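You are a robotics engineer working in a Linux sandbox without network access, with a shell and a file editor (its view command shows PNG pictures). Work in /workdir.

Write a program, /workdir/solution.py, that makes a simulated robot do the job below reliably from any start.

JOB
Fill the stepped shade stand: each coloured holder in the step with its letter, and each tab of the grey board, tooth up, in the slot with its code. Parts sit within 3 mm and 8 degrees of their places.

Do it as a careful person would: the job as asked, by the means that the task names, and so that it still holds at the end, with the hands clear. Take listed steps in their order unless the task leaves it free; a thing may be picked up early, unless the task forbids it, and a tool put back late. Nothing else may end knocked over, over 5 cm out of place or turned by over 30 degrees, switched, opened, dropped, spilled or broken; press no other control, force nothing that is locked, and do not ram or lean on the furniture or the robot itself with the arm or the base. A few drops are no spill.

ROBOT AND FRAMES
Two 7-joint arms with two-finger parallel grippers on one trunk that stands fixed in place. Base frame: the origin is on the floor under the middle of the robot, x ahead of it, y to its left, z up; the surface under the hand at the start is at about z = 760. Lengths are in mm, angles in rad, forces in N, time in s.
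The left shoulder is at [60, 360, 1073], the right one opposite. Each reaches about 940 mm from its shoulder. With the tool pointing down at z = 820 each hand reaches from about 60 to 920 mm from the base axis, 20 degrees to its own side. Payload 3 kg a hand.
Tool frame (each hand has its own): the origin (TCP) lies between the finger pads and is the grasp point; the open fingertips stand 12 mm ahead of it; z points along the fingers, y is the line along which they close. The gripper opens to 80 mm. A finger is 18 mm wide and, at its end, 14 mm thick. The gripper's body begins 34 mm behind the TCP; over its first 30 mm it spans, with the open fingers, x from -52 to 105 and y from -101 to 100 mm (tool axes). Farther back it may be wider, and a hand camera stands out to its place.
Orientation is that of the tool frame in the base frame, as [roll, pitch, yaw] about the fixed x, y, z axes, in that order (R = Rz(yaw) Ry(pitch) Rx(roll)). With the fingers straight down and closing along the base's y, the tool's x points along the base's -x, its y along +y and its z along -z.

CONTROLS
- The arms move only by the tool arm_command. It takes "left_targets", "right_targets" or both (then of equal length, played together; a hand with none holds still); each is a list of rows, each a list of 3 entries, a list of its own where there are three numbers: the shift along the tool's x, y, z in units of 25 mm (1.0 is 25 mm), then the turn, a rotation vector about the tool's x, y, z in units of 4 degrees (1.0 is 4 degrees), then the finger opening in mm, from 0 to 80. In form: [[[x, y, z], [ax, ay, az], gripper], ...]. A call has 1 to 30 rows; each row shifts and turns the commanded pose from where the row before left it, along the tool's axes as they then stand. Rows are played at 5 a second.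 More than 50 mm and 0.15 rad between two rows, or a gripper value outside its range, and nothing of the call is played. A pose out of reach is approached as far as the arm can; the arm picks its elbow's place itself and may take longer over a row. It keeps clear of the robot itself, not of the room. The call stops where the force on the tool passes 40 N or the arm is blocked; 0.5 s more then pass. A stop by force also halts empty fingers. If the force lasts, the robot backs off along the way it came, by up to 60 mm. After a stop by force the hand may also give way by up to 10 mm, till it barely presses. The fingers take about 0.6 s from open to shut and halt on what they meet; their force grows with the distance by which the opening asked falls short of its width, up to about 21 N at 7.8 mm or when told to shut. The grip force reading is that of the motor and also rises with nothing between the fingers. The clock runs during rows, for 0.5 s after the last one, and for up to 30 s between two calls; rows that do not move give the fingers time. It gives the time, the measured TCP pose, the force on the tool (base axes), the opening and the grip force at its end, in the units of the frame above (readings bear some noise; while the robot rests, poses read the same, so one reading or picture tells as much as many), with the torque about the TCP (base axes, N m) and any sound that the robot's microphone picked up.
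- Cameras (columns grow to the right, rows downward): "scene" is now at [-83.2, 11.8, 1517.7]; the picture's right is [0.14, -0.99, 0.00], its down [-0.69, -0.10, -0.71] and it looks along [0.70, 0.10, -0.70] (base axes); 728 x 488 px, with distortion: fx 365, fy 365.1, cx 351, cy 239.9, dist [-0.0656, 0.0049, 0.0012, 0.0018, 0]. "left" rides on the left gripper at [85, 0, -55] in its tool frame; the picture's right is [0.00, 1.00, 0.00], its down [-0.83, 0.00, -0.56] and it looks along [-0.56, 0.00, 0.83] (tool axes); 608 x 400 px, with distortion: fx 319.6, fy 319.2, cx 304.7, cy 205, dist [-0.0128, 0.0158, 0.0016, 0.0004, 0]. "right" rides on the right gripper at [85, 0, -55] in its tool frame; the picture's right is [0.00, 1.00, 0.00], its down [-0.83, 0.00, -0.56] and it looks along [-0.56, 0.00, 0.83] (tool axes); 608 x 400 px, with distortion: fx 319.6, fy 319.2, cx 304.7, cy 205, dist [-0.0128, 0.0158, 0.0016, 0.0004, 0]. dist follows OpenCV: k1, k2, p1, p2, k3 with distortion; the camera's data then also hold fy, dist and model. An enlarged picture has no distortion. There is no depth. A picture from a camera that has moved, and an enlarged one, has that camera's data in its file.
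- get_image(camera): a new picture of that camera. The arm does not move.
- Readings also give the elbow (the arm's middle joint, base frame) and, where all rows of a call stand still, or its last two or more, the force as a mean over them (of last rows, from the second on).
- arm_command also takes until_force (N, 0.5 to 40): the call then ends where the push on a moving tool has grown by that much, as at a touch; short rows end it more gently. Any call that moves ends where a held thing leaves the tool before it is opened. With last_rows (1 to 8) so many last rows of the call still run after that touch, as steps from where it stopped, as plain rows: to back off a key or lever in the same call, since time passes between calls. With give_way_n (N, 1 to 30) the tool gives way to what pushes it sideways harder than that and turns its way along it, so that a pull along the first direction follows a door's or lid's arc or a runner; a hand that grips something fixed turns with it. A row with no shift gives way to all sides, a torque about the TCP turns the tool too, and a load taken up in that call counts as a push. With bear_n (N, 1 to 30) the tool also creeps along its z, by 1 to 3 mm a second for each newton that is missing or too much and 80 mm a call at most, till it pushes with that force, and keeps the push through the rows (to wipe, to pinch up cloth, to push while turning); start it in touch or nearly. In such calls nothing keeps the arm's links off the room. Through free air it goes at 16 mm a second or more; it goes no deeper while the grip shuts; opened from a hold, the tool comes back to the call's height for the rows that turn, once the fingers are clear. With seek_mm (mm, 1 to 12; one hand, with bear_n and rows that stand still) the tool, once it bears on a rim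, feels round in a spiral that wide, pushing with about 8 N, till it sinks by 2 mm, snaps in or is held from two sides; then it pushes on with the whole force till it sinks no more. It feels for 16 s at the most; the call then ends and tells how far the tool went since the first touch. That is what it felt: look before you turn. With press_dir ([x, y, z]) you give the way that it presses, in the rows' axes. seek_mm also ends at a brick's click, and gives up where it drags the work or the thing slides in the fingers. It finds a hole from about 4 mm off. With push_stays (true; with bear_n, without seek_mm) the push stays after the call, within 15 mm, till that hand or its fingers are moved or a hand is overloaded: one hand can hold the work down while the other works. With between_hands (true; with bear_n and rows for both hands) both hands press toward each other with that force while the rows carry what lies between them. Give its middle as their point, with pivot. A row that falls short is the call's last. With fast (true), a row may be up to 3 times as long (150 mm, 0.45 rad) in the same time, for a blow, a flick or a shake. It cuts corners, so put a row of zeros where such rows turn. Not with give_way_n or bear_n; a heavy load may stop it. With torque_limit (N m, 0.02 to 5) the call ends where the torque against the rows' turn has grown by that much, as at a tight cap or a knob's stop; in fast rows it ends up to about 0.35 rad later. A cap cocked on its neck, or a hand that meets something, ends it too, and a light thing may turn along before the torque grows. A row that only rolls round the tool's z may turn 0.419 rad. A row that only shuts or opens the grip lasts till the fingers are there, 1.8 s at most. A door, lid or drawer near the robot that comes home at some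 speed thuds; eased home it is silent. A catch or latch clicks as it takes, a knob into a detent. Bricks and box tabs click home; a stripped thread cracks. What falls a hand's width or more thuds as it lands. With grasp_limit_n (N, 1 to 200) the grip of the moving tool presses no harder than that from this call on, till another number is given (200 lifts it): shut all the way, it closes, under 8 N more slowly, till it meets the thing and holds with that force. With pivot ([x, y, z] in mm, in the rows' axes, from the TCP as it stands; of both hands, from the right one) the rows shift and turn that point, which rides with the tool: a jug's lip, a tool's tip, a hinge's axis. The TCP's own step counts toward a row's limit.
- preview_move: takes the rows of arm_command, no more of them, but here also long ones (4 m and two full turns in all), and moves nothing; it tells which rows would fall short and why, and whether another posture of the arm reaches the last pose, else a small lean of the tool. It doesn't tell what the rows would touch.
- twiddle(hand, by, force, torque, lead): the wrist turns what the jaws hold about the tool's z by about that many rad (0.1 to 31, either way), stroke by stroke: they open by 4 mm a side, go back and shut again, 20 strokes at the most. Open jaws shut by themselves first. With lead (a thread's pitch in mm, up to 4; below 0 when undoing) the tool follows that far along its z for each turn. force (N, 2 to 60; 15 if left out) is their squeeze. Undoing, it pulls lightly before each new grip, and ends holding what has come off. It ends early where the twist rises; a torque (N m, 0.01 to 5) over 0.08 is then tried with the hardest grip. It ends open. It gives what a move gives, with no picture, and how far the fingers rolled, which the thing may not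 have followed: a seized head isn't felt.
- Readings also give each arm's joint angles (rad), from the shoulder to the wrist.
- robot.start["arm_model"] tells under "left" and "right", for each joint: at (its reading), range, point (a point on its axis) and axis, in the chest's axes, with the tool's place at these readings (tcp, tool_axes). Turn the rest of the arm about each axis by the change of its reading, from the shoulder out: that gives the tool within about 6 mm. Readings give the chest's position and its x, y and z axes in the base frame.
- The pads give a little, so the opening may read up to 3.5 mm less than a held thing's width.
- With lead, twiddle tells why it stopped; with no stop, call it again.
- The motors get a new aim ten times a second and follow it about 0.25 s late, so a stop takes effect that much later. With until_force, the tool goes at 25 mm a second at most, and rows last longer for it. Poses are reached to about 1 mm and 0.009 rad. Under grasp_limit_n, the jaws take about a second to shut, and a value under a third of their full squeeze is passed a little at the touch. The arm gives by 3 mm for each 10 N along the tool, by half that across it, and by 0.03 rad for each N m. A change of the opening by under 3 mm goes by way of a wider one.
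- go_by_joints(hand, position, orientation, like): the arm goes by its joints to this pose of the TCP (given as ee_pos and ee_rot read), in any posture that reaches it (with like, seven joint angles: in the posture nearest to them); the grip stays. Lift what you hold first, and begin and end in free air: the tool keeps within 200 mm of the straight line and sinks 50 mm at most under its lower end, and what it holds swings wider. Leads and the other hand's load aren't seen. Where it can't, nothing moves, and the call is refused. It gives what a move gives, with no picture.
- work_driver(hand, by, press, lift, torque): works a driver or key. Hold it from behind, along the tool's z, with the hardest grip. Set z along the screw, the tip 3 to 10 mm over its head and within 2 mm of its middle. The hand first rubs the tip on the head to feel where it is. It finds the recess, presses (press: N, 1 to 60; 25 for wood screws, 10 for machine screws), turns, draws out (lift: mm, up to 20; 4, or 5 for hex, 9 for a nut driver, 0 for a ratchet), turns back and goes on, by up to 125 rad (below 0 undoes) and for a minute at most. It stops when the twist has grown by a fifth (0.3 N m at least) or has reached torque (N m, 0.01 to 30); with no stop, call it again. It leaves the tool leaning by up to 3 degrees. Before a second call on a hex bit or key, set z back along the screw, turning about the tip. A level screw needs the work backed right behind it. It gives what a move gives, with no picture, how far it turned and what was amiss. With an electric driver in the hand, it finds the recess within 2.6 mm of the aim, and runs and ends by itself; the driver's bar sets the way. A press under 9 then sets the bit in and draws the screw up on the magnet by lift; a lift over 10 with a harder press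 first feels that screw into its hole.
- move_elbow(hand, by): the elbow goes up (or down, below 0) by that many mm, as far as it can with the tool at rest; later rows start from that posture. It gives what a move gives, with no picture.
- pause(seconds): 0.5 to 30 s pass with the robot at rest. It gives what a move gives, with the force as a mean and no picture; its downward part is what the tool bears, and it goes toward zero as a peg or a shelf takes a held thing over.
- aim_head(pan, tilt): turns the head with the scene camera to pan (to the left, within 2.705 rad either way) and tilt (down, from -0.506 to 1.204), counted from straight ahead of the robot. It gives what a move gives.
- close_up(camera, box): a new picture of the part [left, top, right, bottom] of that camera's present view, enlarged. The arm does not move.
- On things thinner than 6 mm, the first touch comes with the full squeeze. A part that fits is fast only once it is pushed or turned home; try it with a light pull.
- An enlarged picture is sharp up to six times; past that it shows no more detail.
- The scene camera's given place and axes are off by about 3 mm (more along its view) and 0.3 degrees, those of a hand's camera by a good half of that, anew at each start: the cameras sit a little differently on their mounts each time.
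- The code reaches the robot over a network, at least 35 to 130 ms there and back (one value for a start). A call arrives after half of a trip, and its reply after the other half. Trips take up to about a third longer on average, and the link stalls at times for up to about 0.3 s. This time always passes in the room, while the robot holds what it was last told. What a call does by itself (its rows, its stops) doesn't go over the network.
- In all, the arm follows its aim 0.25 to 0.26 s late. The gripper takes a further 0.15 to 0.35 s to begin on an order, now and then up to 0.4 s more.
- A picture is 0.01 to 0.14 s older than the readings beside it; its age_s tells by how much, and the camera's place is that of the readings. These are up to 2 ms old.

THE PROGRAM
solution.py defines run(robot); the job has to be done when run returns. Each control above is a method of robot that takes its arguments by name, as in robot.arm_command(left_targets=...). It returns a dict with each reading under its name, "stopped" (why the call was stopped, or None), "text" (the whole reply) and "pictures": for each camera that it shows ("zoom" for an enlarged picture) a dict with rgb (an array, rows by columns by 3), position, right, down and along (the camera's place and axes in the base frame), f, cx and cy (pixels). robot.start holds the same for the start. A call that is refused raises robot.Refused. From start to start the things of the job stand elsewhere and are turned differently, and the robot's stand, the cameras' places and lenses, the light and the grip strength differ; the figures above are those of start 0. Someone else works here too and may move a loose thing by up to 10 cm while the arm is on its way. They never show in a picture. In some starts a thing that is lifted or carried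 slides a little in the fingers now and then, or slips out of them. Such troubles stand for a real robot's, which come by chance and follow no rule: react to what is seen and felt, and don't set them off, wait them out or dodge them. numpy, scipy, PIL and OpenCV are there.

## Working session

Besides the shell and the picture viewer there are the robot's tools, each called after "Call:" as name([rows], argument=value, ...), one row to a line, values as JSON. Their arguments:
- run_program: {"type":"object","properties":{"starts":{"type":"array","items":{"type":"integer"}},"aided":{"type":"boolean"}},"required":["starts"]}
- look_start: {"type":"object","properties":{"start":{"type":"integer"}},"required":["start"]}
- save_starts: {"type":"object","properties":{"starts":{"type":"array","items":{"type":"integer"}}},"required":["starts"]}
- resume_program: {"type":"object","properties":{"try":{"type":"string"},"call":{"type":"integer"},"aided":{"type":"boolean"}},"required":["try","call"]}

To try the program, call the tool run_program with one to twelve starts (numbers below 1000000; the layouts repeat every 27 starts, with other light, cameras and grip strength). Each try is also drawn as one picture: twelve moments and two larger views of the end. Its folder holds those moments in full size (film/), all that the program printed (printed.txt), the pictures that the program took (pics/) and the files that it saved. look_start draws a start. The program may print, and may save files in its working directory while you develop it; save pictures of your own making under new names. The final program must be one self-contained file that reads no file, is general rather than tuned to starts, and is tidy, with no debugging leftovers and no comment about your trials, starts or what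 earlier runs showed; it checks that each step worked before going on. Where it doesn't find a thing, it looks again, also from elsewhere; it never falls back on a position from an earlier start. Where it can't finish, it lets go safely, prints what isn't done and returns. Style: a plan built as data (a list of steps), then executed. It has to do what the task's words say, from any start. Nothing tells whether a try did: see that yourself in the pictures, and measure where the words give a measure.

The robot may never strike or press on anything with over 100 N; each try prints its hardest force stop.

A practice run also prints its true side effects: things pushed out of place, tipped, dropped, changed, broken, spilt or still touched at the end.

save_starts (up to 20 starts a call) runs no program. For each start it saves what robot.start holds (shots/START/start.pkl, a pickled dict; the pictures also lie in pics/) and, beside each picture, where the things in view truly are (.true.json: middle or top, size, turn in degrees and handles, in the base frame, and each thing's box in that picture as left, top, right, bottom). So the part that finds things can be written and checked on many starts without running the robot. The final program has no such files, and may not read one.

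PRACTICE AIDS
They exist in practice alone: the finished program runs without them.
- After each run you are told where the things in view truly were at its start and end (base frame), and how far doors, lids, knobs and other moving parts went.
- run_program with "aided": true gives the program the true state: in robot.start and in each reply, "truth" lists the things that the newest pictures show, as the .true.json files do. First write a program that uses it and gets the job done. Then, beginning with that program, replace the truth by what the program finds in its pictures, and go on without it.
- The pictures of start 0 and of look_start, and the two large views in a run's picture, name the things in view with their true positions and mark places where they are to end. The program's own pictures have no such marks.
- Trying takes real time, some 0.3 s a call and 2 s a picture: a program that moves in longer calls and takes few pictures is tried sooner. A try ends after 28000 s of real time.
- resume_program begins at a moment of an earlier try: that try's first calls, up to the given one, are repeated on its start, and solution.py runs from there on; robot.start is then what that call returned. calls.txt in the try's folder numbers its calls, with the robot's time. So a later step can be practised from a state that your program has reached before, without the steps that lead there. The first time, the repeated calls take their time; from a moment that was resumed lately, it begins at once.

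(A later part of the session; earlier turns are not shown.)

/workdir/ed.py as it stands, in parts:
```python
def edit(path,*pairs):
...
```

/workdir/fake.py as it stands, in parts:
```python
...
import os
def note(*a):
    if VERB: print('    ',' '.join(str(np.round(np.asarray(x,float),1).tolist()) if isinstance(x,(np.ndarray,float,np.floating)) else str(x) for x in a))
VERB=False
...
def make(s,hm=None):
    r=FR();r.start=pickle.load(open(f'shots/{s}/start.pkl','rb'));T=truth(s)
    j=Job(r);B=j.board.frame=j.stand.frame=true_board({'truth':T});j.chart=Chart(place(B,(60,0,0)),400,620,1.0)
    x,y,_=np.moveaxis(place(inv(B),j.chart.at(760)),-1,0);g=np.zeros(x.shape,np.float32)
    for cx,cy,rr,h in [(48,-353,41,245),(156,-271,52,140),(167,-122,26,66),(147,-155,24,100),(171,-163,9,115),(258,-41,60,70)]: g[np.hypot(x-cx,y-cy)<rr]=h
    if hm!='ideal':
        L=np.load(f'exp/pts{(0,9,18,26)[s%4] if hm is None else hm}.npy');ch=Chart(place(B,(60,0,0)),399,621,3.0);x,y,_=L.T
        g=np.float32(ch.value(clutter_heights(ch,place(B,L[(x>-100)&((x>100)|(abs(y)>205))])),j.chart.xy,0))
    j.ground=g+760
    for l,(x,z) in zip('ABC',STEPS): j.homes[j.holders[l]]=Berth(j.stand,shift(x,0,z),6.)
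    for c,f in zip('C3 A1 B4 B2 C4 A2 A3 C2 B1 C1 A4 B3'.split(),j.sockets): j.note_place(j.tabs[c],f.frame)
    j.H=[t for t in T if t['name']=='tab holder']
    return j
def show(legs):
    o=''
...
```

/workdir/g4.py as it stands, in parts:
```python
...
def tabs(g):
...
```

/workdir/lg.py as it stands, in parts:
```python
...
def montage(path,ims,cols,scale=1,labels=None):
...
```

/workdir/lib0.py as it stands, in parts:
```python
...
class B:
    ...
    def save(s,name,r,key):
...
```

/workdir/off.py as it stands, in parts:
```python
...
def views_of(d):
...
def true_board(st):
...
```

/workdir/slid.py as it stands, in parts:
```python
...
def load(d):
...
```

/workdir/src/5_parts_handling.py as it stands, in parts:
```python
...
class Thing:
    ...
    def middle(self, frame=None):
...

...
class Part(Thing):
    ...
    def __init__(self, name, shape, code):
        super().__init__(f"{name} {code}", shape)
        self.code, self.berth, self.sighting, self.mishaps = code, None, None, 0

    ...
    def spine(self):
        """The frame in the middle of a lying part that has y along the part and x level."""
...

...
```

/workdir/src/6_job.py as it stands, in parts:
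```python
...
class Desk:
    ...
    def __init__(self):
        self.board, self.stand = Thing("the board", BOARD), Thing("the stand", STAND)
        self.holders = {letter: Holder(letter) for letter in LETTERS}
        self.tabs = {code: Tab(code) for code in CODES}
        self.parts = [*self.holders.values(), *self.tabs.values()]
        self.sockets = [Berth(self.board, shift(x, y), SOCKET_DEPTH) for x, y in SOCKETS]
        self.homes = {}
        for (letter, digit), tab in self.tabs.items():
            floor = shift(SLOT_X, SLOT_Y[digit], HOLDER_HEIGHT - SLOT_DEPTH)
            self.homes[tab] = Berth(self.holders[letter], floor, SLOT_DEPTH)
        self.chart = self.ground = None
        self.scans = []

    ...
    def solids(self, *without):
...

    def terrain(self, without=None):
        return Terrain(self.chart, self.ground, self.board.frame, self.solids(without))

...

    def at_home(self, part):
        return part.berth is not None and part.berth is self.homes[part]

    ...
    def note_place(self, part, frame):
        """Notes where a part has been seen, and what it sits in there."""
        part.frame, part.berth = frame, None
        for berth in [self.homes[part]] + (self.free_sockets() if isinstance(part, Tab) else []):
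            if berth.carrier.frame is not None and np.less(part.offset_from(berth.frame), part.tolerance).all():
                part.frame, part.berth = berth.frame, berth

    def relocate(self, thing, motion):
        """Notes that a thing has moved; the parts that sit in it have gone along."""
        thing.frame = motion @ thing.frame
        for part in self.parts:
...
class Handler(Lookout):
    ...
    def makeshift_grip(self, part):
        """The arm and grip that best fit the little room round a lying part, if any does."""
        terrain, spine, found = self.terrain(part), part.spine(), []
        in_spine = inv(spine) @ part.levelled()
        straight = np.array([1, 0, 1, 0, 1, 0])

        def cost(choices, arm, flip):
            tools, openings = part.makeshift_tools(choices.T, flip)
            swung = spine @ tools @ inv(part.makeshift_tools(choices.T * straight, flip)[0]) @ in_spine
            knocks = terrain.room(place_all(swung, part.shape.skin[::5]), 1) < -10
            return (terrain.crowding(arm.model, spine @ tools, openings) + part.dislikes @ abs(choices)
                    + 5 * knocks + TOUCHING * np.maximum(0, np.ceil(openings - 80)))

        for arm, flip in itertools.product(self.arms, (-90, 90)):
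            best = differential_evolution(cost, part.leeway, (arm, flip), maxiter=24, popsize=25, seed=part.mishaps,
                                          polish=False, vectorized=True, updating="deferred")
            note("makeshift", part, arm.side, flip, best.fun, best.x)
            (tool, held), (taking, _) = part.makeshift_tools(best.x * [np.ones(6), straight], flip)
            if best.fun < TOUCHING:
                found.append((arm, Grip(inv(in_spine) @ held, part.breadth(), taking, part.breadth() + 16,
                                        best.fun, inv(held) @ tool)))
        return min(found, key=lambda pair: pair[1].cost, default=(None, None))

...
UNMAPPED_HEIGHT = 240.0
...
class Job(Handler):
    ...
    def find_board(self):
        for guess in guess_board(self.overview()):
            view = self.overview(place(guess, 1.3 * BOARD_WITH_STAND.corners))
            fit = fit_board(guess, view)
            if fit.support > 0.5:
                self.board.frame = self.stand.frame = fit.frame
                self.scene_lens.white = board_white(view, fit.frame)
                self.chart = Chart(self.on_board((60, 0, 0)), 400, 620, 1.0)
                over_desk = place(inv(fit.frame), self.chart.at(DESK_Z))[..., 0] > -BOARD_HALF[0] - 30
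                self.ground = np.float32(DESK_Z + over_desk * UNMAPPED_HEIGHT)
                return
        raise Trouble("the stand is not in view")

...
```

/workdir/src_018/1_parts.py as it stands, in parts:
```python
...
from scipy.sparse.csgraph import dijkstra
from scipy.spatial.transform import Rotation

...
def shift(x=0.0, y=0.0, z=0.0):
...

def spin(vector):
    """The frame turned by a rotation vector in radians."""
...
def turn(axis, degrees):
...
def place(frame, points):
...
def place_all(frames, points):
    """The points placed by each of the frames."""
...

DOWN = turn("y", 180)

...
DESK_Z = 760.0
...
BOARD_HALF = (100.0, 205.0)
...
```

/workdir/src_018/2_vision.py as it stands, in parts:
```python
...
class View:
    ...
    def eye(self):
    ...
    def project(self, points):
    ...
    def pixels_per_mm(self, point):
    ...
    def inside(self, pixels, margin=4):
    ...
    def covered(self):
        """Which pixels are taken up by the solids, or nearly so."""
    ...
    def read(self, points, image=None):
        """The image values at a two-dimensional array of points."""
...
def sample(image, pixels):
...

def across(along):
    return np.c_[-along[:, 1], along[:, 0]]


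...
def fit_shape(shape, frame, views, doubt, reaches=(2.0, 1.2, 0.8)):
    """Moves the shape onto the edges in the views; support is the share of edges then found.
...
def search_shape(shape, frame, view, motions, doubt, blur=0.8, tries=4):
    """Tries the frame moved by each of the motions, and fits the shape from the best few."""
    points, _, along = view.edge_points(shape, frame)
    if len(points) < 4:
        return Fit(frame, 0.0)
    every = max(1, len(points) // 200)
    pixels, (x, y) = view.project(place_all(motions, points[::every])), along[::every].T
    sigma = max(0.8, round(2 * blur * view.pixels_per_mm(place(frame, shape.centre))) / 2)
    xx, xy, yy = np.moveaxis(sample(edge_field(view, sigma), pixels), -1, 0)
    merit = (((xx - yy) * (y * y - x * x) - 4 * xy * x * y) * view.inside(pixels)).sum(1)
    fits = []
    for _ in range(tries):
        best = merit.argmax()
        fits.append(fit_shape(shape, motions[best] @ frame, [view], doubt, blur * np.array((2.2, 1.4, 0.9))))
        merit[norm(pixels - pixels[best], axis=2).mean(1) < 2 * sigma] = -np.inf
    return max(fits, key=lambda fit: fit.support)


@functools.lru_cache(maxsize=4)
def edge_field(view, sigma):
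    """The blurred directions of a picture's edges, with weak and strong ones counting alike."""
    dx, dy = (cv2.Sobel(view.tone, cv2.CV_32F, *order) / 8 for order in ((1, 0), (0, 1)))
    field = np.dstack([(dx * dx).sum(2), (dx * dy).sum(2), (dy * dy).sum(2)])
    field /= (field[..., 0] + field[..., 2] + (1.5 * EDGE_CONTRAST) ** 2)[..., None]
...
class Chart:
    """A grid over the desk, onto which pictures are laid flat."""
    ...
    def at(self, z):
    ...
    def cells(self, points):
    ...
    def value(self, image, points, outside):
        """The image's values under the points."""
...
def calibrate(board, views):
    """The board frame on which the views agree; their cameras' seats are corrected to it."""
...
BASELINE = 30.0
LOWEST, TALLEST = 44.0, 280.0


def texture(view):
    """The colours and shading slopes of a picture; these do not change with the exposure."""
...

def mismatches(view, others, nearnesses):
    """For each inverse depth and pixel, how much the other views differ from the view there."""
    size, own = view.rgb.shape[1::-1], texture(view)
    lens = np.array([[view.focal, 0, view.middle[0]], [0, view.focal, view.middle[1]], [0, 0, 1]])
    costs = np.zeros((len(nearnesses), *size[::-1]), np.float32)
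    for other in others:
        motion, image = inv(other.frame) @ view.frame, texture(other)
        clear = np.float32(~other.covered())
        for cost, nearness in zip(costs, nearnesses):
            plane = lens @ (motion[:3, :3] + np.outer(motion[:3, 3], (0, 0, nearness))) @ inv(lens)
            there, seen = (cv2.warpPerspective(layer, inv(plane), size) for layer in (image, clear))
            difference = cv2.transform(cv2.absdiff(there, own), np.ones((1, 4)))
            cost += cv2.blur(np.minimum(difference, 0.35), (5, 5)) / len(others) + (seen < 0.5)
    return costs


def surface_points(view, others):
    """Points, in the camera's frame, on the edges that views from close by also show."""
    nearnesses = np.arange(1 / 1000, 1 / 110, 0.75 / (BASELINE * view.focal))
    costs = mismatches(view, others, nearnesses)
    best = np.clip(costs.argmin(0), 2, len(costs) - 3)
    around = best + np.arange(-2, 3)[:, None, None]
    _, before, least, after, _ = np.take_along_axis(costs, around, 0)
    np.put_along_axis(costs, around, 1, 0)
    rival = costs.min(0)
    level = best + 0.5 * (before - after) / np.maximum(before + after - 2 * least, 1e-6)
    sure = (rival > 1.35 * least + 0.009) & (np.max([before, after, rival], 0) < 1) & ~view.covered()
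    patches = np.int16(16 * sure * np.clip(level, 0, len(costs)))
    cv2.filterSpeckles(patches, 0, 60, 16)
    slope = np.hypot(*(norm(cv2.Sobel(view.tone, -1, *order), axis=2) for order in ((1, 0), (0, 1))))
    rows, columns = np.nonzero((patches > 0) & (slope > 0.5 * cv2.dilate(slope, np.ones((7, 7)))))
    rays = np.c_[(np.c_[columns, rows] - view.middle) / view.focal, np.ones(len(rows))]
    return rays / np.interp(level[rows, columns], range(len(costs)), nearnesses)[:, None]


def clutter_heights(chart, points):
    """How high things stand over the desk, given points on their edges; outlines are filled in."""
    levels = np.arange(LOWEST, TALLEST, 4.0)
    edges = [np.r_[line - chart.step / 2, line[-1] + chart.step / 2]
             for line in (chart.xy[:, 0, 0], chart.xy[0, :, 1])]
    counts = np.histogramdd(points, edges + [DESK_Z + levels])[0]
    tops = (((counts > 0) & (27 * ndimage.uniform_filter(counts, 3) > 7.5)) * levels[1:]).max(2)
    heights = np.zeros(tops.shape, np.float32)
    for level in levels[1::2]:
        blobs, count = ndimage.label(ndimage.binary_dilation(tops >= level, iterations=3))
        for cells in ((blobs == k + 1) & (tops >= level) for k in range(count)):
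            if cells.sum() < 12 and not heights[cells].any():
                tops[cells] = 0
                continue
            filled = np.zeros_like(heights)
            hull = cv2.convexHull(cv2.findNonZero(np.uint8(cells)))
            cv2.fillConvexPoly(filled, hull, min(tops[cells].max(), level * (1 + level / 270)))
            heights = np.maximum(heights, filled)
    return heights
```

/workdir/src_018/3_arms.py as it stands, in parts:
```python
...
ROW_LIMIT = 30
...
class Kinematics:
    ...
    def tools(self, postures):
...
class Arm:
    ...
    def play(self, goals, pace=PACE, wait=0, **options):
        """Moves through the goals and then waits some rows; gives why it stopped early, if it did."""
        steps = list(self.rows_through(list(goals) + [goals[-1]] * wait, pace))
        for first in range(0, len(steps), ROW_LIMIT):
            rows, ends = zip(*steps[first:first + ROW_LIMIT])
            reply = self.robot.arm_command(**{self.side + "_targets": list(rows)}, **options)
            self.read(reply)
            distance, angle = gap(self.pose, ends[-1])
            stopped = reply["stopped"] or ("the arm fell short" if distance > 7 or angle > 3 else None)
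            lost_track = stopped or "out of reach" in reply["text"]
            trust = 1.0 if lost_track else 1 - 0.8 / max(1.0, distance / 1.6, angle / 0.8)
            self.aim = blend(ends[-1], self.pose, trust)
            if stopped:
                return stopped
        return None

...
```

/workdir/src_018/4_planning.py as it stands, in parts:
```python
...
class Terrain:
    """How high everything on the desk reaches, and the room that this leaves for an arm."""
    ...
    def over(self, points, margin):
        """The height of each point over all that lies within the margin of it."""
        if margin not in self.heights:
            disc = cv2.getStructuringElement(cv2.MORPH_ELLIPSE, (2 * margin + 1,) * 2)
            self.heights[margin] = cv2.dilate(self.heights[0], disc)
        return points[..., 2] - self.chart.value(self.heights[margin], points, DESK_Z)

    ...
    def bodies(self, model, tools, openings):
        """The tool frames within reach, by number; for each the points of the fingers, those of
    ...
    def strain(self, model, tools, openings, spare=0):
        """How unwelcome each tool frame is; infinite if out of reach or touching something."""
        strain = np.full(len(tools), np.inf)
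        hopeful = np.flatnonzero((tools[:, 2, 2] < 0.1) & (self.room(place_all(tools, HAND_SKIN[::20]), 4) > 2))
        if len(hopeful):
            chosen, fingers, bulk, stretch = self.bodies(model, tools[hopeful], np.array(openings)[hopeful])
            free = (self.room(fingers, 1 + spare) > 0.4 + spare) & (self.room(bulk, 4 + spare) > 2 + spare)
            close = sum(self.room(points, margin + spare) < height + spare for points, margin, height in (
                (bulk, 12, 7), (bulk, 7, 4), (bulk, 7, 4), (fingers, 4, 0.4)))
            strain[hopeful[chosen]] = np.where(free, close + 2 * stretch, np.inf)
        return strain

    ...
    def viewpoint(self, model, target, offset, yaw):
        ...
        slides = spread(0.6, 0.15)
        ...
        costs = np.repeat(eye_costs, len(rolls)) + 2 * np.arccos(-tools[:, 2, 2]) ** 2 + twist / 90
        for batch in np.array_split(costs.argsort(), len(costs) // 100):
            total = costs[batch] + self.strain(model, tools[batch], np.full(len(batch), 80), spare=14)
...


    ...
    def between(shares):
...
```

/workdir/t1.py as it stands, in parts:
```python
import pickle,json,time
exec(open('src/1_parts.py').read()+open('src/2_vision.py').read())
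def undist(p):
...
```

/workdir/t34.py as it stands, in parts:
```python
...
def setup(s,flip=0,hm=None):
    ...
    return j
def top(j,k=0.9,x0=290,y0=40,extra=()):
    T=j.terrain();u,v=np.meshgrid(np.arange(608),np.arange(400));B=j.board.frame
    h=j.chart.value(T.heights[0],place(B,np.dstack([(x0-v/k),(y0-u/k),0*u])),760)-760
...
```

View /workdir/v/a.png

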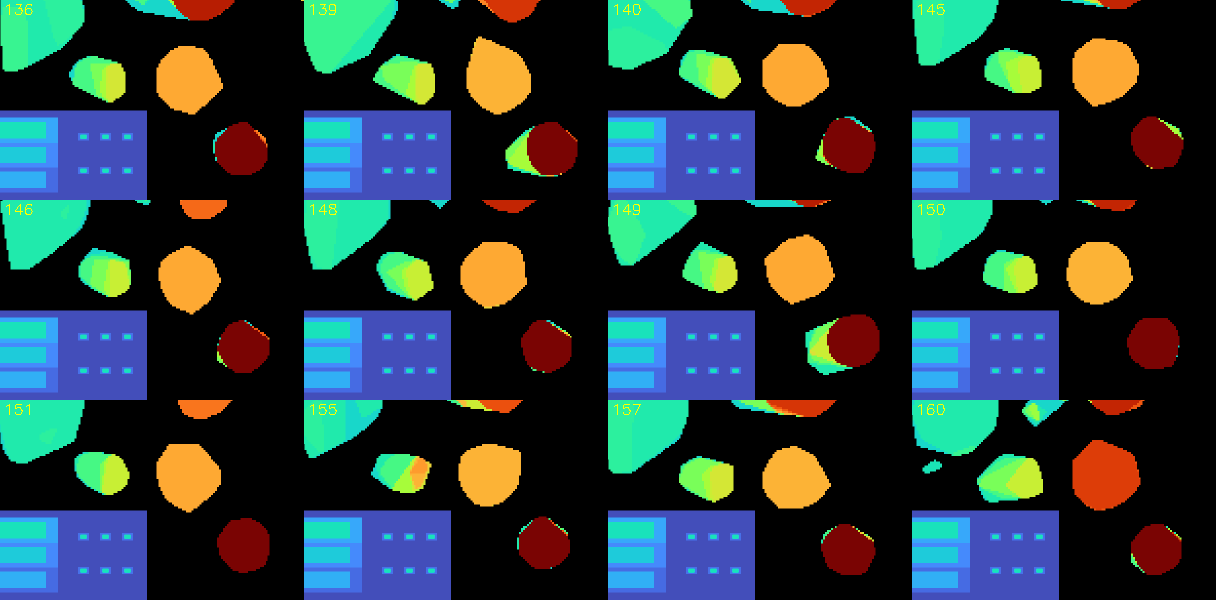

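```bash
cd /workdir && export OMP_NUM_THREADS=1 && cat > t49.py <<'E'
exec(open('off.py').read())
import os
def scans_of(d):
    st,lens,V=views_of(d);B=true_board(st);B=calibrate(B,[v for k in ('right','left') for v in V[k][15:19]])
    S=[]
    for k in ('left','right'):
        for i in range(5):
            v,*o=V[k][3*i:3*i+3];seat=v.lens.seat;v.lens.seat=np.eye(4);c=surface_points(v,o);v.lens.seat=seat
            S.append(dict(frame=v.frame,cloud=np.float32(c),f=v.focal,c=v.middle,rgb=v.rgb.astype(np.uint8)))
    return B,S
if __name__=='__main__':
  for d in sys.argv[1:]:
    pickle.dump(scans_of(d),open('exp/scan_'+d.split('/')[1]+'.pkl','wb'))
E
timeout 570 python3 t49.py runs/019_start139 runs/019_start149 runs/019_start160 runs/019_start155 runs/018_start36
cat > t50.py <<'E'
exec(open('off.py').read())
ims=[];lab=[]
for n in ('019_start139','019_start149'):
    B,S=pickle.load(open(f'exp/scan_{n}.pkl','rb'))
    for k,s in enumerate(S):
        P=place(inv(B)@s['frame'],s['cloud']);m=(abs(P[:,0]-45)<50)&(P[:,1]<-260)&(P[:,1]>-345)&(P[:,2]>38)&(np.hypot(P[:,0]-48,P[:,1]+353)>46)
        if m.sum():
            print(n,k,m.sum(),np.percentile(P[m],[5,50,95],axis=0).round().tolist());im=s['rgb'].copy()
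            px=s['cloud'][m];px=(px[:,:2]/px[:,2:]*s['f']+s['c']).round().astype(int);im[px[:,1],px[:,0]]=(0,255,0)
            if m.sum()>15: ims.append(im);lab.append(f'{n} {k}')
lg.montage('v/a.png',ims,3,.7,lab)
E
python3 t50.py
```

```text
019_start139 0 150 [[16.0, -312.0, 41.0], [24.0, -293.0, 56.0], [69.0, -280.0, 84.0]]
019_start149 0 204 [[0.0, -317.0, 40.0], [26.0, -296.0, 57.0], [64.0, -282.0, 114.0]]
```

View /workdir/v/a.png

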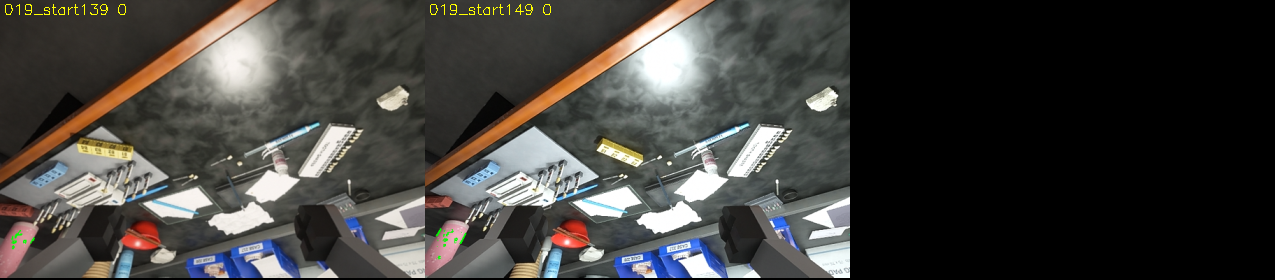

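```bash
cd /workdir && export OMP_NUM_THREADS=1 && cat > t51.py <<'E'
exec(open('off.py').read())
def pic(ch,H,B,k=1.0,x0=300,y0=120):
    u,v=np.meshgrid(np.arange(608),np.arange(400));h=ch.value(H,place(B,np.dstack([(x0-v/k),(y0-u/k),0*u])),0)
    im=cv2.applyColorMap(np.uint8(np.clip(h*1.1+15,0,255)),cv2.COLORMAP_TURBO)[:,:,::-1].copy();im[h<1]=0;return im
if __name__=='__main__':
  ims=[];lab=[]
  for lim in (2000,620,520):
    for f in sorted(glob.glob('exp/scan_*'))[:5]:
        B,S=pickle.load(open(f,'rb'));P=np.vstack([place(s['frame'],s['cloud'][norm(s['cloud'],axis=1)<lim]) for s in S]);x,y,_=place(inv(B),P).T
        ch=Chart(place(B,(60,0,0)),399,621,3.0);H=clutter_heights(ch,P[(x>-100)&((x>100)|(abs(y)>205))]);ims.append(pic(ch,H,B,k=.55,x0=450,y0=560));lab.append(f[-7:-4]+f' {lim}')
  lg.montage('v/a.png',ims,5,.45,lab)
E
python3 t51.py
```

```text
(no output)
```

View /workdir/v/a.png

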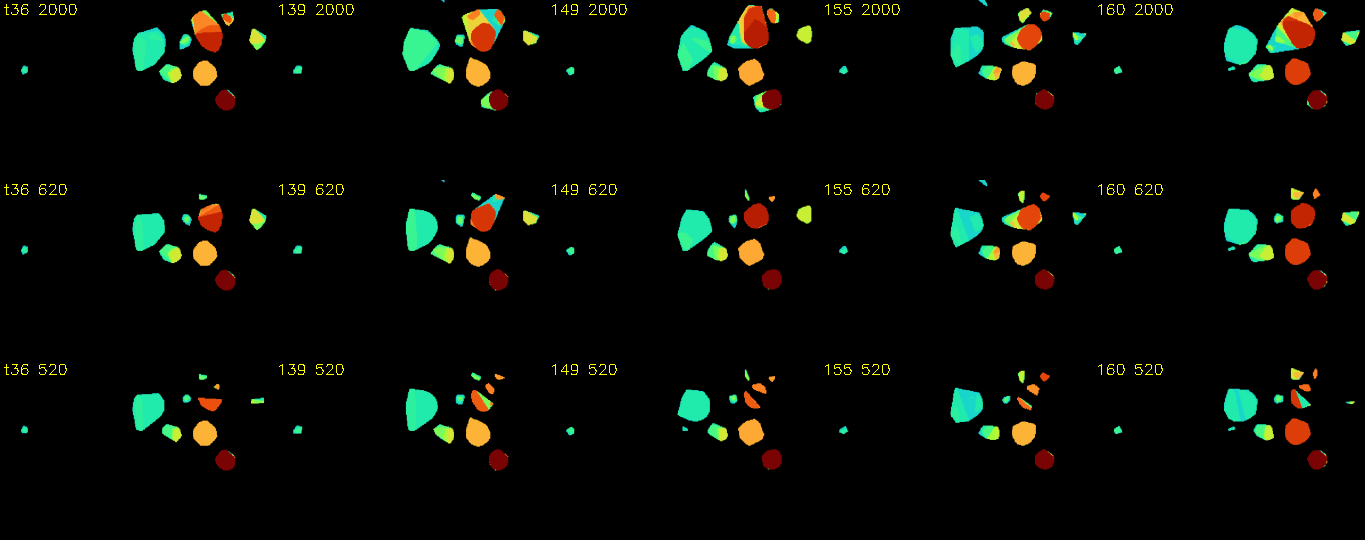

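```bash
cd /workdir && export OMP_NUM_THREADS=1 && cat > p.py <<'E'
from ed import *
edit('src/2_vision.py',
'''LOWEST, TALLEST = 44.0, 280.0
''','''LOWEST, TALLEST, FARTHEST = 44.0, 280.0, 620.0
MISMATCH_UNIT = 20000
''',
'''    return rays / np.interp(level[rows, columns], range(len(costs)), nearnesses)[:, None]
''','''    points = rays / np.interp(level[rows, columns], range(len(costs)), nearnesses)[:, None]
    return points[norm(points, axis=1) < FARTHEST]
''')
between('src/2_vision.py','def mismatches(view','    level = best + 0.5','''def mismatches(view, others, nearnesses):
    """For each inverse depth and pixel, how much the other views differ from the view there."""
    size, own = view.rgb.shape[1::-1], texture(view)
    lens = np.array([[view.focal, 0, view.middle[0]], [0, view.focal, view.middle[1]], [0, 0, 1]])
    costs = np.zeros((*size[::-1], len(nearnesses)), np.uint16)
    for other in others:
        motion, image = inv(other.frame) @ view.frame, texture(other)
        clear = np.float32(~other.covered())
        for k, nearness in enumerate(nearnesses):
            plane = lens @ (motion[:3, :3] + np.outer(motion[:3, 3], (0, 0, nearness))) @ inv(lens)
            there, seen = (cv2.warpPerspective(layer, inv(plane), size) for layer in (image, clear))
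            difference = cv2.transform(cv2.absdiff(there, own), np.ones((1, 4)))
            cost = cv2.blur(np.minimum(difference, 0.35), (5, 5)) / len(others) + (seen < 0.5)
            costs[..., k] += np.uint16(MISMATCH_UNIT * cost)
    return costs


def surface_points(view, others):
    """Points, in the camera's frame, on the edges that views from close by also show."""
    nearnesses = np.arange(1 / 1000, 1 / 110, 0.75 / (BASELINE * view.focal))
    costs = mismatches(view, others, nearnesses)
    best = np.clip(costs.argmin(2), 2, len(nearnesses) - 3)
    around = best[..., None] + np.arange(-2, 3)
    _, before, least, after, _ = np.moveaxis(np.take_along_axis(costs, around, 2) / MISMATCH_UNIT, 2, 0)
    np.put_along_axis(costs, around, MISMATCH_UNIT, 2)
    rival = costs.min(2) / MISMATCH_UNIT
''')
edit('src/2_vision.py','np.clip(level, 0, len(costs))','np.clip(level, 0, len(nearnesses))','range(len(costs)), nearnesses','range(len(nearnesses)), nearnesses')
between('src/2_vision.py','    every = max(1, len(points) // 200)','@functools.lru_cache','''    every = max(1, len(points) // 200)
    points, (x, y) = points[::every], along[::every].T
    sigma = max(0.8, round(2 * blur * view.pixels_per_mm(place(frame, shape.centre))) / 2)
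    merit = []
    for batch in batches(motions, 500):
        pixels = view.project(place_all(batch, points))
        xx, xy, yy = np.moveaxis(sample(edge_field(view, sigma), pixels), -1, 0)
        merit.append((((xx - yy) * (y * y - x * x) - 4 * xy * x * y) * view.inside(pixels)).sum(1))
    merit, fits = np.concatenate(merit), []
    marks = view.project(place_all(motions, points[::max(1, len(points) // 12)]))
    for _ in range(tries):
        best = merit.argmax()
        fits.append(fit_shape(shape, motions[best] @ frame, [view], doubt, blur * np.array((2.2, 1.4, 0.9))))
        merit[norm(marks - marks[best], axis=2).mean(1) < 2 * sigma] = -np.inf
    return max(fits, key=lambda fit: fit.support)


''')
edit('src/2_vision.py','maxsize=4','maxsize=2')
edit('src/1_parts.py','''DOWN = turn("y", 180)''','''def batches(items, size):
    return [items[first:first + size] for first in range(0, len(items), size)]


DOWN = turn("y", 180)''')
edit('src/3_arms.py','''        for first in range(0, len(steps), ROW_LIMIT):
            rows, ends = zip(*steps[first:first + ROW_LIMIT])
''','''        for batch in batches(steps, ROW_LIMIT):
            rows, ends = zip(*batch)
''')
edit('src/4_planning.py','''        if len(hopeful):
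            chosen, fingers, bulk, stretch = self.bodies(model, tools[hopeful], np.array(openings)[hopeful])
''','''        for batch in batches(hopeful, 50):
            chosen, fingers, bulk, stretch = self.bodies(model, tools[batch], np.array(openings)[batch])
''','strain[hopeful[chosen]]','strain[batch[chosen]]',
'''        for batch in np.array_split(costs.argsort(), len(costs) // 100):''','''        for batch in batches(costs.argsort(), 50):''')
edit('src/5_parts_handling.py','''        self.code, self.berth, self.sighting, self.mishaps''','''        self.code, self.berth, self.sighting, self.mishaps''')
edit('src/6_job.py','''                part.frame, part.berth = berth.frame, berth

    def relocate''','''                part.frame, part.berth = berth.frame, berth
        if isinstance(part, Tab) and part.berth:
            part.sighting = None

    def relocate''')
E
python3 p.py; python3 build.py dev; timeout 560 python3 replay.py runs/019_start145 solution.py
```

```text
2015 lines
base 103
All holders and tabs are in their places.
130.9952597618103 s, max rss 413
[('run', 413, 121), ('attempt', 413, 121), ('draw_map', 413, 1), ('clutter_heights', 413, 1), ('calibrate_cameras', 413, 10), ('map_desk', 385, 38), ('<genexpr>', 364, 41), ('scan', 332, 30), ('surface_points', 332, 27), ('mismatches', 332, 26), ('__init__', 325, 1), ('_keep', 325, 1), ('spin', 325, 0), ('call', 325, 2), ('mean_under', 325, 1), ('place_all', 325, 3), ('search_shape', 325, 20), ('project', 325, 3), ('edge_field', 325, 2), ('place', 325, 3), ('sample', 325, 1), ('watch', 325, 32), ('terrain', 325, 0), ('viewpoint', 325, 27), ('strain', 325, 50), ('bodies', 325, 10), ('solve', 325, 7), ('links', 325, 4), ('under_roof', 325, 0), ('room', 325, 43), ('over', 325, 42), ('value', 325, 13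), ('cells', 325, 7), ('tools', 325, 1), ('travel', 325, 6), ('route', 325, 5), ('look', 325, 2), ('heading', 325, 0), ('sweep', 325, 0), ('underside', 325, 0), ('read_tabs', 325, 1), ('guess_holder', 325, 2), ('search_holder', 325, 12), ('inspect', 325, 30), ('find_holder', 325, 12), ('refit_holder', 325, 10), ('fit_holder', 325, 7)]
```

```bash
cd /workdir && export OMP_NUM_THREADS=1 && grep -E "holder C" runs/018_start36/notes.txt | cut -c1-150 | head -8; cat > t52.py <<'E'
exec(open('off.py').read())
import matplotlib
E
python3 t52.py 2>&1 | tail -1; cat > t52.py <<'E'
exec(open('off.py').read())
B,S=pickle.load(open('exp/scan_018_start36.pkl','rb'));P=np.vstack([place(inv(B)@s['frame'],s['cloud'][norm(s['cloud'],axis=1)<620]) for s in S]);P[:,2]+=6
P=P[(P[:,2]>30)&(P[:,0]>20)&(P[:,0]<240)&(P[:,1]<-60)&(P[:,1]>-330)];P=P[P[:,2].argsort()]
k=3;im=np.zeros((660,810+500,3),np.uint8);col=cv2.applyColorMap(np.uint8(np.clip(P[:,2]*1.6,0,255))[:,None],cv2.COLORMAP_TURBO)[:,0]
for g in range(-320,-60,20): cv2.line(im,((-60-g)*k,0),((-60-g)*k,660),(50,50,50));cv2.putText(im,str(g),((-60-g)*k,12),0,.4,(255,255,255))
for g in range(20,240,20): cv2.line(im,(0,(240-g)*k),(1310,(240-g)*k),(50,50,50));cv2.putText(im,str(g),(0,(240-g)*k),0,.4,(255,255,255))
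for g in range(0,160,20): cv2.line(im,(820+g*k,0),(820+g*k,660),(50,50,50));cv2.putText(im,str(g),(820+g*k,12),0,.4,(255,255,255))
for p,c in zip(P,col):
    im[int((240-p[0])*k),int((-60-p[1])*k)]=c
    if p[1]>-205 and p[2]<160: im[int((240-p[0])*k),820+int(p[2]*k)]=cv2.applyColorMap(np.uint8([[np.clip((-p[1]-80)*2,0,255)]]),cv2.COLORMAP_TURBO)[0,0]
cv2.line(im,((-60+102)*k,(240-109)*k),((-60+202)*k,(240-123)*k),(255,150,0),2)
cv2.imwrite('v/a.png',im)
E
python3 t52.py
```

```text
[101 t229.9] STEP find holder C
[101 t229.9] guess holder C 0.9 [753.06, -190.04, 778.0]
[103 t243.6] search holder C 0.94 [755.36, -192.27, 773.51] [-3.85, 59.72, 7.01]
[163 t390.4] STEP seat holder C
[163 t390.4] makeshift holder C left -90 144.28 [1.0, -19.85, 7.25, -0.16, -16.91, -7.67]
[163 t390.4] makeshift holder C left 90 141.64 [1.0, 19.1, 6.14, 0.8, -35.34, -0.41]
[163 t390.4] makeshift holder C right -90 78.68 [-0.97, -14.04, 3.78, -1.77, 0.58, -2.85]
[163 t390.4] makeshift holder C right 90 79.79 [-1.0, 19.88, 1.38, -2.13, 3.77, -1.43]
ModuleNotFoundError: No module named 'matplotlib'
```

View /workdir/v/a.png

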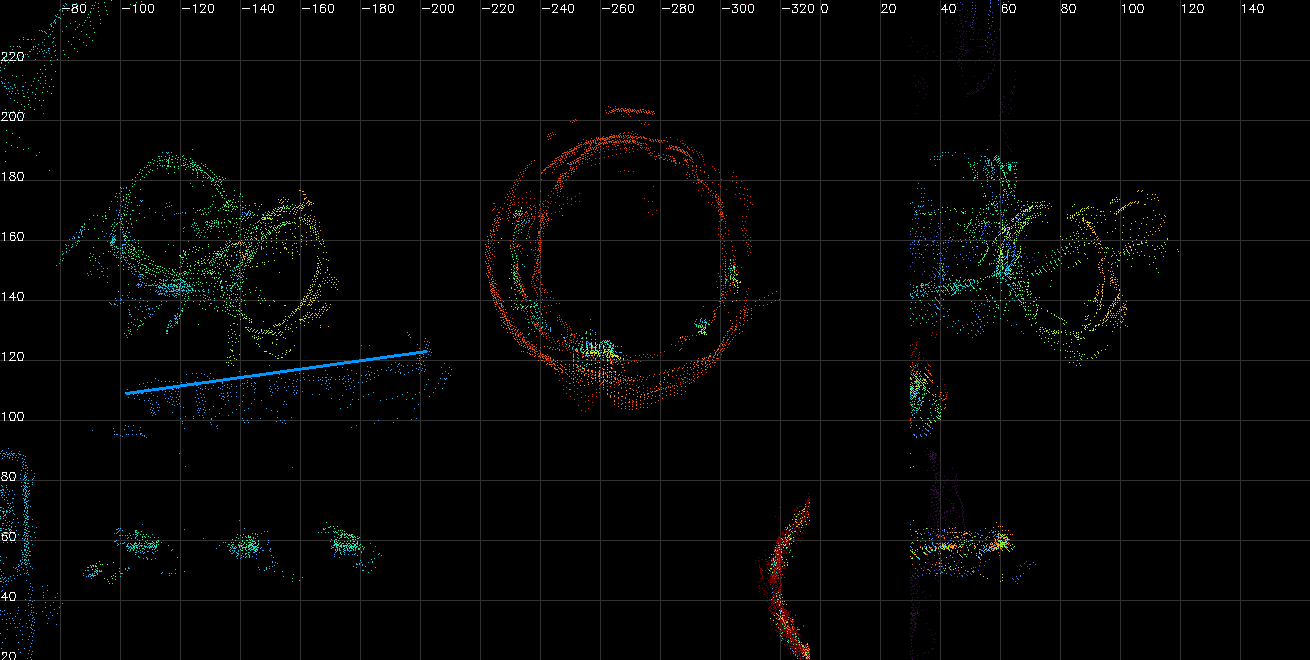

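```bash
cd /workdir && export OMP_NUM_THREADS=1 && cat > t53.py <<'E'
exec(open('t34.py').read().split("if __name__=='__main__':\n    S=")[0])
VERB=True
def nine(mode,gone=()):
    j=setup(9,hm='ideal');B=j.board.frame;h=j.holders['C']
    h.frame=shift(755.36,-192.27,773.51)@spin(np.radians([-3.85,59.72,7.01]))@shift(0,0,-12)
    for o in j.holders.values():
        if o is not h: j.note_place(o,j.homes[o].frame)
    for c,t in j.tabs.items():
        if c[0]=='A': j.note_place(t,j.homes[t].frame)
    for c in gone: j.tabs[c].frame=None
    x,y,_=np.moveaxis(place(inv(B),j.chart.at(760)),-1,0);g=np.zeros(x.shape,np.float32)
    if mode=='exact':
        for cx,cy,rr,hh in [(48,-353,37,235),(153,-267,45,138),(168,-119,22,62),(258,-41,60,60)]: g[np.hypot(x-cx,y-cy)<rr]=hh
        u=((x-148)*-.4+(y+149)*-.92);w=((x-148)*.92+(y+149)*-.4);m=(u/15)**2+(w/23)**2<1;g[m]=np.maximum(g,np.clip(84+u*1.2,0,100))[m]
        g[np.hypot(x-170,y+160)<7]=113
        j.ground=g+760
    else:
        Bs,S=pickle.load(open('exp/scan_018_start36.pkl','rb'));P=np.vstack([place(s['frame'],s['cloud'][norm(s['cloud'],axis=1)<620]) for s in S]);x,y,_=place(inv(Bs),P).T
        ch=Chart(place(B,(60,0,0)),399,621,3.0);j.ground=np.float32(760+ch.value(clutter_heights(ch,P[(x>-100)&((x>100)|(abs(y)>205))]),j.chart.xy,0))
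    return j,h
if __name__=='__main__':
  for mode,gone in (('exact',['B3','C1','B1','C2']),('exact',['B3','C1']),('map',['B3','C1','B1','C2'])):
    j,h=nine(mode,gone);print(mode,gone);j.makeshift_grip(h)
E
python3 t53.py
```

```text
exact ['B3', 'C1', 'B1', 'C2']
     makeshift holder C left -90 78.6 [1.0, -0.7, 7.6, -1.6, -47.2, 0.5]
     makeshift holder C left 90 15.8 [1.0, 1.2, 6.8, 38.8, -29.7, -2.3]
     makeshift holder C right -90 69.9 [1.0, -1.5, 7.8, 16.7, -17.1, -1.0]
     makeshift holder C right 90 14.2 [1.0, 1.7, 7.4, 36.9, -29.3, -2.3]
exact ['B3', 'C1']
     makeshift holder C left -90 77.0 [1.0, -2.6, 2.8, 0.1, -39.5, -2.4]
     makeshift holder C left 90 17.4 [0.9, -1.9, 5.2, 44.7, -30.6, 0.1]
     makeshift holder C right -90 71.1 [1.0, -1.6, 6.5, 16.0, -15.8, 0.9]
     makeshift holder C right 90 15.0 [1.0, -7.5, 7.5, 43.6, -30.4, 0.0]
map ['B3', 'C1', 'B1', 'C2']
     makeshift holder C left -90 144.7 [1.0, -15.6, 4.1, 0.9, -22.0, -5.6]
     makeshift holder C left 90 128.7 [1.0, -2.4, 7.9, 39.2, -47.1, -24.7]
     makeshift holder C right -90 77.8 [-1.0, -16.8, 0.2, -2.1, 0.7, -3.0]
     makeshift holder C right 90 81.6 [-1.0, 14.0, 0.9, -1.8, 6.6, 1.7]
```

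```bash
cd /workdir && export OMP_NUM_THREADS=1 && cat > t54.py <<'E'
exec(open('off.py').read())
def pic(ch,H,B,k=2.0,x0=290,y0=10):
    u,v=np.meshgrid(np.arange(608),np.arange(400));h=ch.value(H,place(B,np.dstack([(x0-v/k),(y0-u/k),0*u])),0)
    im=cv2.applyColorMap(np.uint8(np.clip(h*1.6,0,255)),cv2.COLORMAP_TURBO)[:,:,::-1].copy();im[h<1]=0
    for cx,cy,r in [(153,-267,45),(168,-119,22),(148,-149,21)]: cv2.circle(im,(int((y0-cy)*k),int((x0-cx)*k)),int(r*k),(255,255,255))
    return im
def clouds(f):
    B,S=pickle.load(open(f,'rb'));out=[]
    for s in S:
        P=place(s['frame'],s['cloud'][norm(s['cloud'],axis=1)<620]);x,y,_=place(inv(B),P).T;out.append(P[(x>-100)&((x>100)|(abs(y)>205))])
    return B,out,Chart(place(B,(60,0,0)),399,621,3.0)
if __name__=='__main__':
  ims=[];B,C,ch=clouds('exp/scan_018_start36.pkl')
  ims.append(pic(ch,clutter_heights(ch,np.vstack(C)),B))
  for P in C:
    H=np.zeros(ch.xy.shape[:2]);P=P[P[:,2]>800];P=P[P[:,2].argsort()];c=ch.cells(P);m=(c>=0).all(1)&(c<H.shape).all(1);H[c[m,0],c[m,1]]=P[m,2]-760;ims.append(pic(ch,H,B))
  lg.montage('v/a.png',ims,4,.55)
E
python3 t54.py
```

```text
(no output)
```

View /workdir/v/a.png

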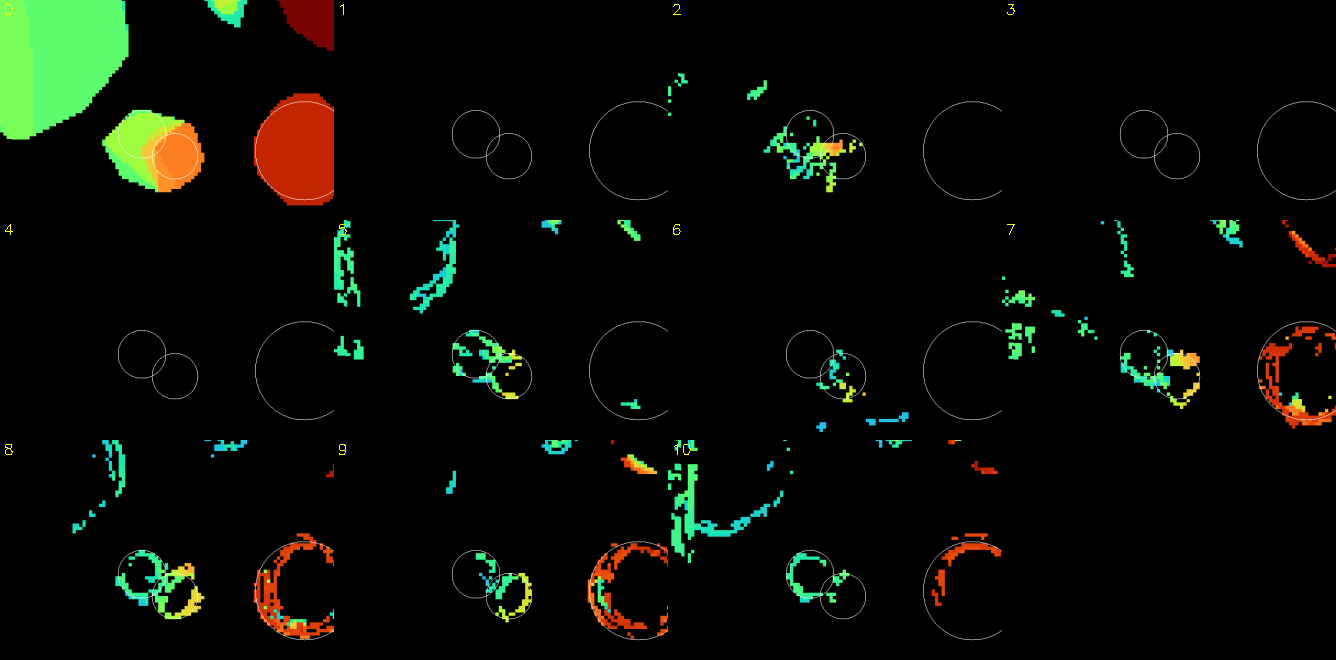

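```bash
cd /workdir && export OMP_NUM_THREADS=1 && cat > p.py <<'E'
from ed import *
between('src/2_vision.py','def clutter_heights(',None,'''def clutter_edges(chart, points, ranges):
    """How high the points reach over the desk; those seen from afar only count where none is close."""
    near = ranges < NEAR_ENOUGH
    points = points[near | (KDTree(points[near]).query(points, distance_upper_bound=41)[0] > 40)]
    levels = np.arange(LOWEST, TALLEST, 4.0)
    cells = np.c_[chart.cells(points), (points[:, 2] - DESK_Z - LOWEST) // 4].astype(int)
    counts = np.zeros((*chart.xy.shape[:2], len(levels)), np.float32)
    np.add.at(counts, tuple(cells[((cells >= 0) & (cells < counts.shape)).all(1)].T), 1)
    dense = (counts > 0) & (27 * ndimage.uniform_filter(counts, 3) > 7.5)
    return (dense * np.float32(levels + 4)).max(2)


def clutter_heights(tops):
    """Two maps of the things whose edges reach so high: a generous one and a lean one."""
    heights = np.zeros_like(tops)
    for level in np.arange(LOWEST + 4, TALLEST, 8.0):
        blobs, count = ndimage.label(ndimage.binary_dilation(tops >= level, iterations=3))
        for cells in ((blobs == k + 1) & (tops >= level) for k in range(count)):
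            if cells.sum() < 12 and not heights[cells].any():
                tops = tops * ~cells
                continue
            filled = np.zeros_like(heights)
            hull = cv2.convexHull(cv2.findNonZero(np.uint8(cells)))
            cv2.fillConvexPoly(filled, hull, float(min(tops[cells].max(), level * (1 + level / 270))))
            heights = np.maximum(heights, filled)
    return heights, cv2.morphologyEx(tops, cv2.MORPH_CLOSE, disc(7))


''')
edit('src/2_vision.py','LOWEST, TALLEST, FARTHEST = 44.0, 280.0, 620.0','LOWEST, TALLEST = 44.0, 280.0\nNEAR_ENOUGH, FARTHEST = 480.0, 620.0',
'''def across(along):''','''def disc(radius):
    return cv2.getStructuringElement(cv2.MORPH_ELLIPSE, (2 * radius + 1,) * 2)


def across(along):''',
'''    return points[norm(points, axis=1) < FARTHEST]''','''    return np.float32(points[norm(points, axis=1) < FARTHEST])''')
edit('src/1_parts.py','from scipy.spatial.transform','from scipy.spatial import KDTree\nfrom scipy.spatial.transform')
edit('src/4_planning.py','''            disc = cv2.getStructuringElement(cv2.MORPH_ELLIPSE, (2 * margin + 1,) * 2)
            self.heights[margin] = cv2.dilate(self.heights[0], disc)''','''            self.heights[margin] = cv2.dilate(self.heights[0], disc(margin))''')
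between('src/6_job.py','    def terrain(self, without=None):','    def at_home(','''    def terrain(self, without=None, lean=False):
        return Terrain(self.chart, self.grounds[lean], self.board.frame, self.solids(without))

    def draw_map(self):
        """Works out from the scans how high the clutter beside and behind the board stands."""
        points = np.vstack([place(view.frame, cloud) for view, cloud in self.scans])
        ranges = np.concatenate([norm(cloud, axis=1) for _, cloud in self.scans])
        x, y, _ = place(inv(self.board.frame), points).T
        around = (x > -BOARD_HALF[0]) & ((x > BOARD_HALF[0]) | (abs(y) > BOARD_HALF[1]))
        around &= points[:, 2] > DESK_Z + LOWEST
        chart = Chart(self.chart.xy.mean((0, 1)), 399, 621, 3.0)
        maps = clutter_heights(clutter_edges(chart, points[around], ranges[around]))
        self.grounds = [np.float32(DESK_Z + chart.value(heights, self.chart.xy, 0)) for heights in maps]
        note("map", np.save("heights.npy", maps))

''')
edit('src/6_job.py','self.chart = self.ground = None','self.chart = self.grounds = None','self.ground = np.float32(DESK_Z + over_desk * UNMAPPED_HEIGHT)','self.grounds = [np.float32(DESK_Z + over_desk * UNMAPPED_HEIGHT)]',
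'terrain, spine, found = self.terrain(part), part.spine(), []','terrain, spine, found = self.terrain(part, lean=True), part.spine(), []')
edit('fake.py','''    if hm!='ideal':
        L=np.load(f'exp/pts{(0,9,18,26)[s%4] if hm is None else hm}.npy');ch=Chart(place(B,(60,0,0)),399,621,3.0);x,y,_=L.T
        g=np.float32(ch.value(clutter_heights(ch,place(B,L[(x>-100)&((x>100)|(abs(y)>205))])),j.chart.xy,0))
    j.ground=g+760
''','''    j.grounds=[g+760]*2
    if hm!='ideal':
        F=sorted(glob.glob('exp/scan_*'));Bs,S=pickle.load(open(F[s%len(F) if hm is None else int(hm)],'rb'))
        class V: pass
        for q in S:
            v=V();v.frame=B@inv(Bs)@q['frame'];j.scans.append((v,q['cloud'][norm(q['cloud'],axis=1)<FARTHEST]))
        j.draw_map()
''','def note(*a):\n    if VERB','def note(*a):\n    if VERB and a[0]!="map"')
edit('t34.py','def top(j,k=0.9,x0=290,y0=40,extra=()):\n    T=j.terrain()','def top(j,k=0.9,x0=290,y0=40,extra=(),lean=False):\n    T=j.terrain(lean=lean)')
E
python3 p.py; cat > t53.py <<'E'
exec(open('t34.py').read().split("if __name__=='__main__':\n    S=")[0])
VERB=True
def nine(hm,gone=()):
    j=setup(9,hm=hm);B=j.board.frame;h=j.holders['C']
    h.frame=shift(755.36,-192.27,773.51)@spin(np.radians([-3.85,59.72,7.01]))@shift(0,0,-12)
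    for o in j.holders.values():
        if o is not h: j.note_place(o,j.homes[o].frame)
    for c,t in j.tabs.items():
        if c[0]=='A': j.note_place(t,j.homes[t].frame)
    for c in gone: j.tabs[c].frame=None
    return j,h
if __name__=='__main__':
  ims=[]
  for hm in range(5):
    j,h=nine(hm,['B3','C1']);print(hm);j.makeshift_grip(h);ims+=[top(j,1.4,290,30,lean=l) for l in (0,1)]
  lg.montage('v/a.png',ims,4,.5)
E
python3 t53.py
```

```text
0
     makeshift holder C left -90 81.0 [1.0, -0.8, 7.6, 43.2, -25.4, -5.8]
     makeshift holder C left 90 62.4 [0.9, -4.3, 6.8, 44.7, -30.9, -2.3]
     makeshift holder C right -90 76.5 [-1.0, -20.8, 1.4, -2.3, 1.2, -0.1]
     makeshift holder C right 90 83.6 [-0.4, -7.6, 1.4, -30.9, 2.1, -4.1]
1
     makeshift holder C left -90 82.6 [1.0, -6.5, 6.4, 44.2, -27.0, -7.0]
     makeshift holder C left 90 27.1 [0.9, 0.2, 7.4, 43.5, -32.2, -5.8]
     makeshift holder C right -90 77.6 [-1.0, -19.9, 4.5, -1.2, 1.8, -1.2]
     makeshift holder C right 90 85.0 [-0.1, -12.6, 3.4, -35.3, -2.1, -0.8]
2
     makeshift holder C left -90 81.4 [1.0, -0.0, 6.6, -16.2, -21.1, -17.7]
     makeshift holder C left 90 26.3 [1.0, -1.6, 4.5, 38.1, -30.8, -5.6]
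     makeshift holder C right -90 77.1 [-1.0, -22.2, 6.5, -1.5, 3.5, -3.2]
     makeshift holder C right 90 20.2 [1.0, -4.6, 6.5, 44.0, -30.2, -1.3]
3
     makeshift holder C left -90 91.5 [1.0, 5.4, 5.7, -13.0, -27.7, -14.4]
     makeshift holder C left 90 76.0 [0.8, 7.3, 5.8, 42.6, -30.9, -4.9]
     makeshift holder C right -90 74.9 [-1.0, -20.5, 1.4, -2.2, 2.2, -2.1]
     makeshift holder C right 90 78.3 [-0.9, 8.9, 2.8, -8.5, 0.1, -1.3]
4
     makeshift holder C left -90 82.4 [1.0, 2.6, 1.9, 44.5, -24.3, -1.1]
     makeshift holder C left 90 19.1 [0.9, -5.4, 7.4, 41.7, -29.4, -0.6]
     makeshift holder C right -90 77.6 [1.0, 10.0, 7.4, 41.0, -12.8, 5.4]
     makeshift holder C right 90 16.5 [1.0, -8.8, 6.6, 43.7, -25.0, 0.1]
```

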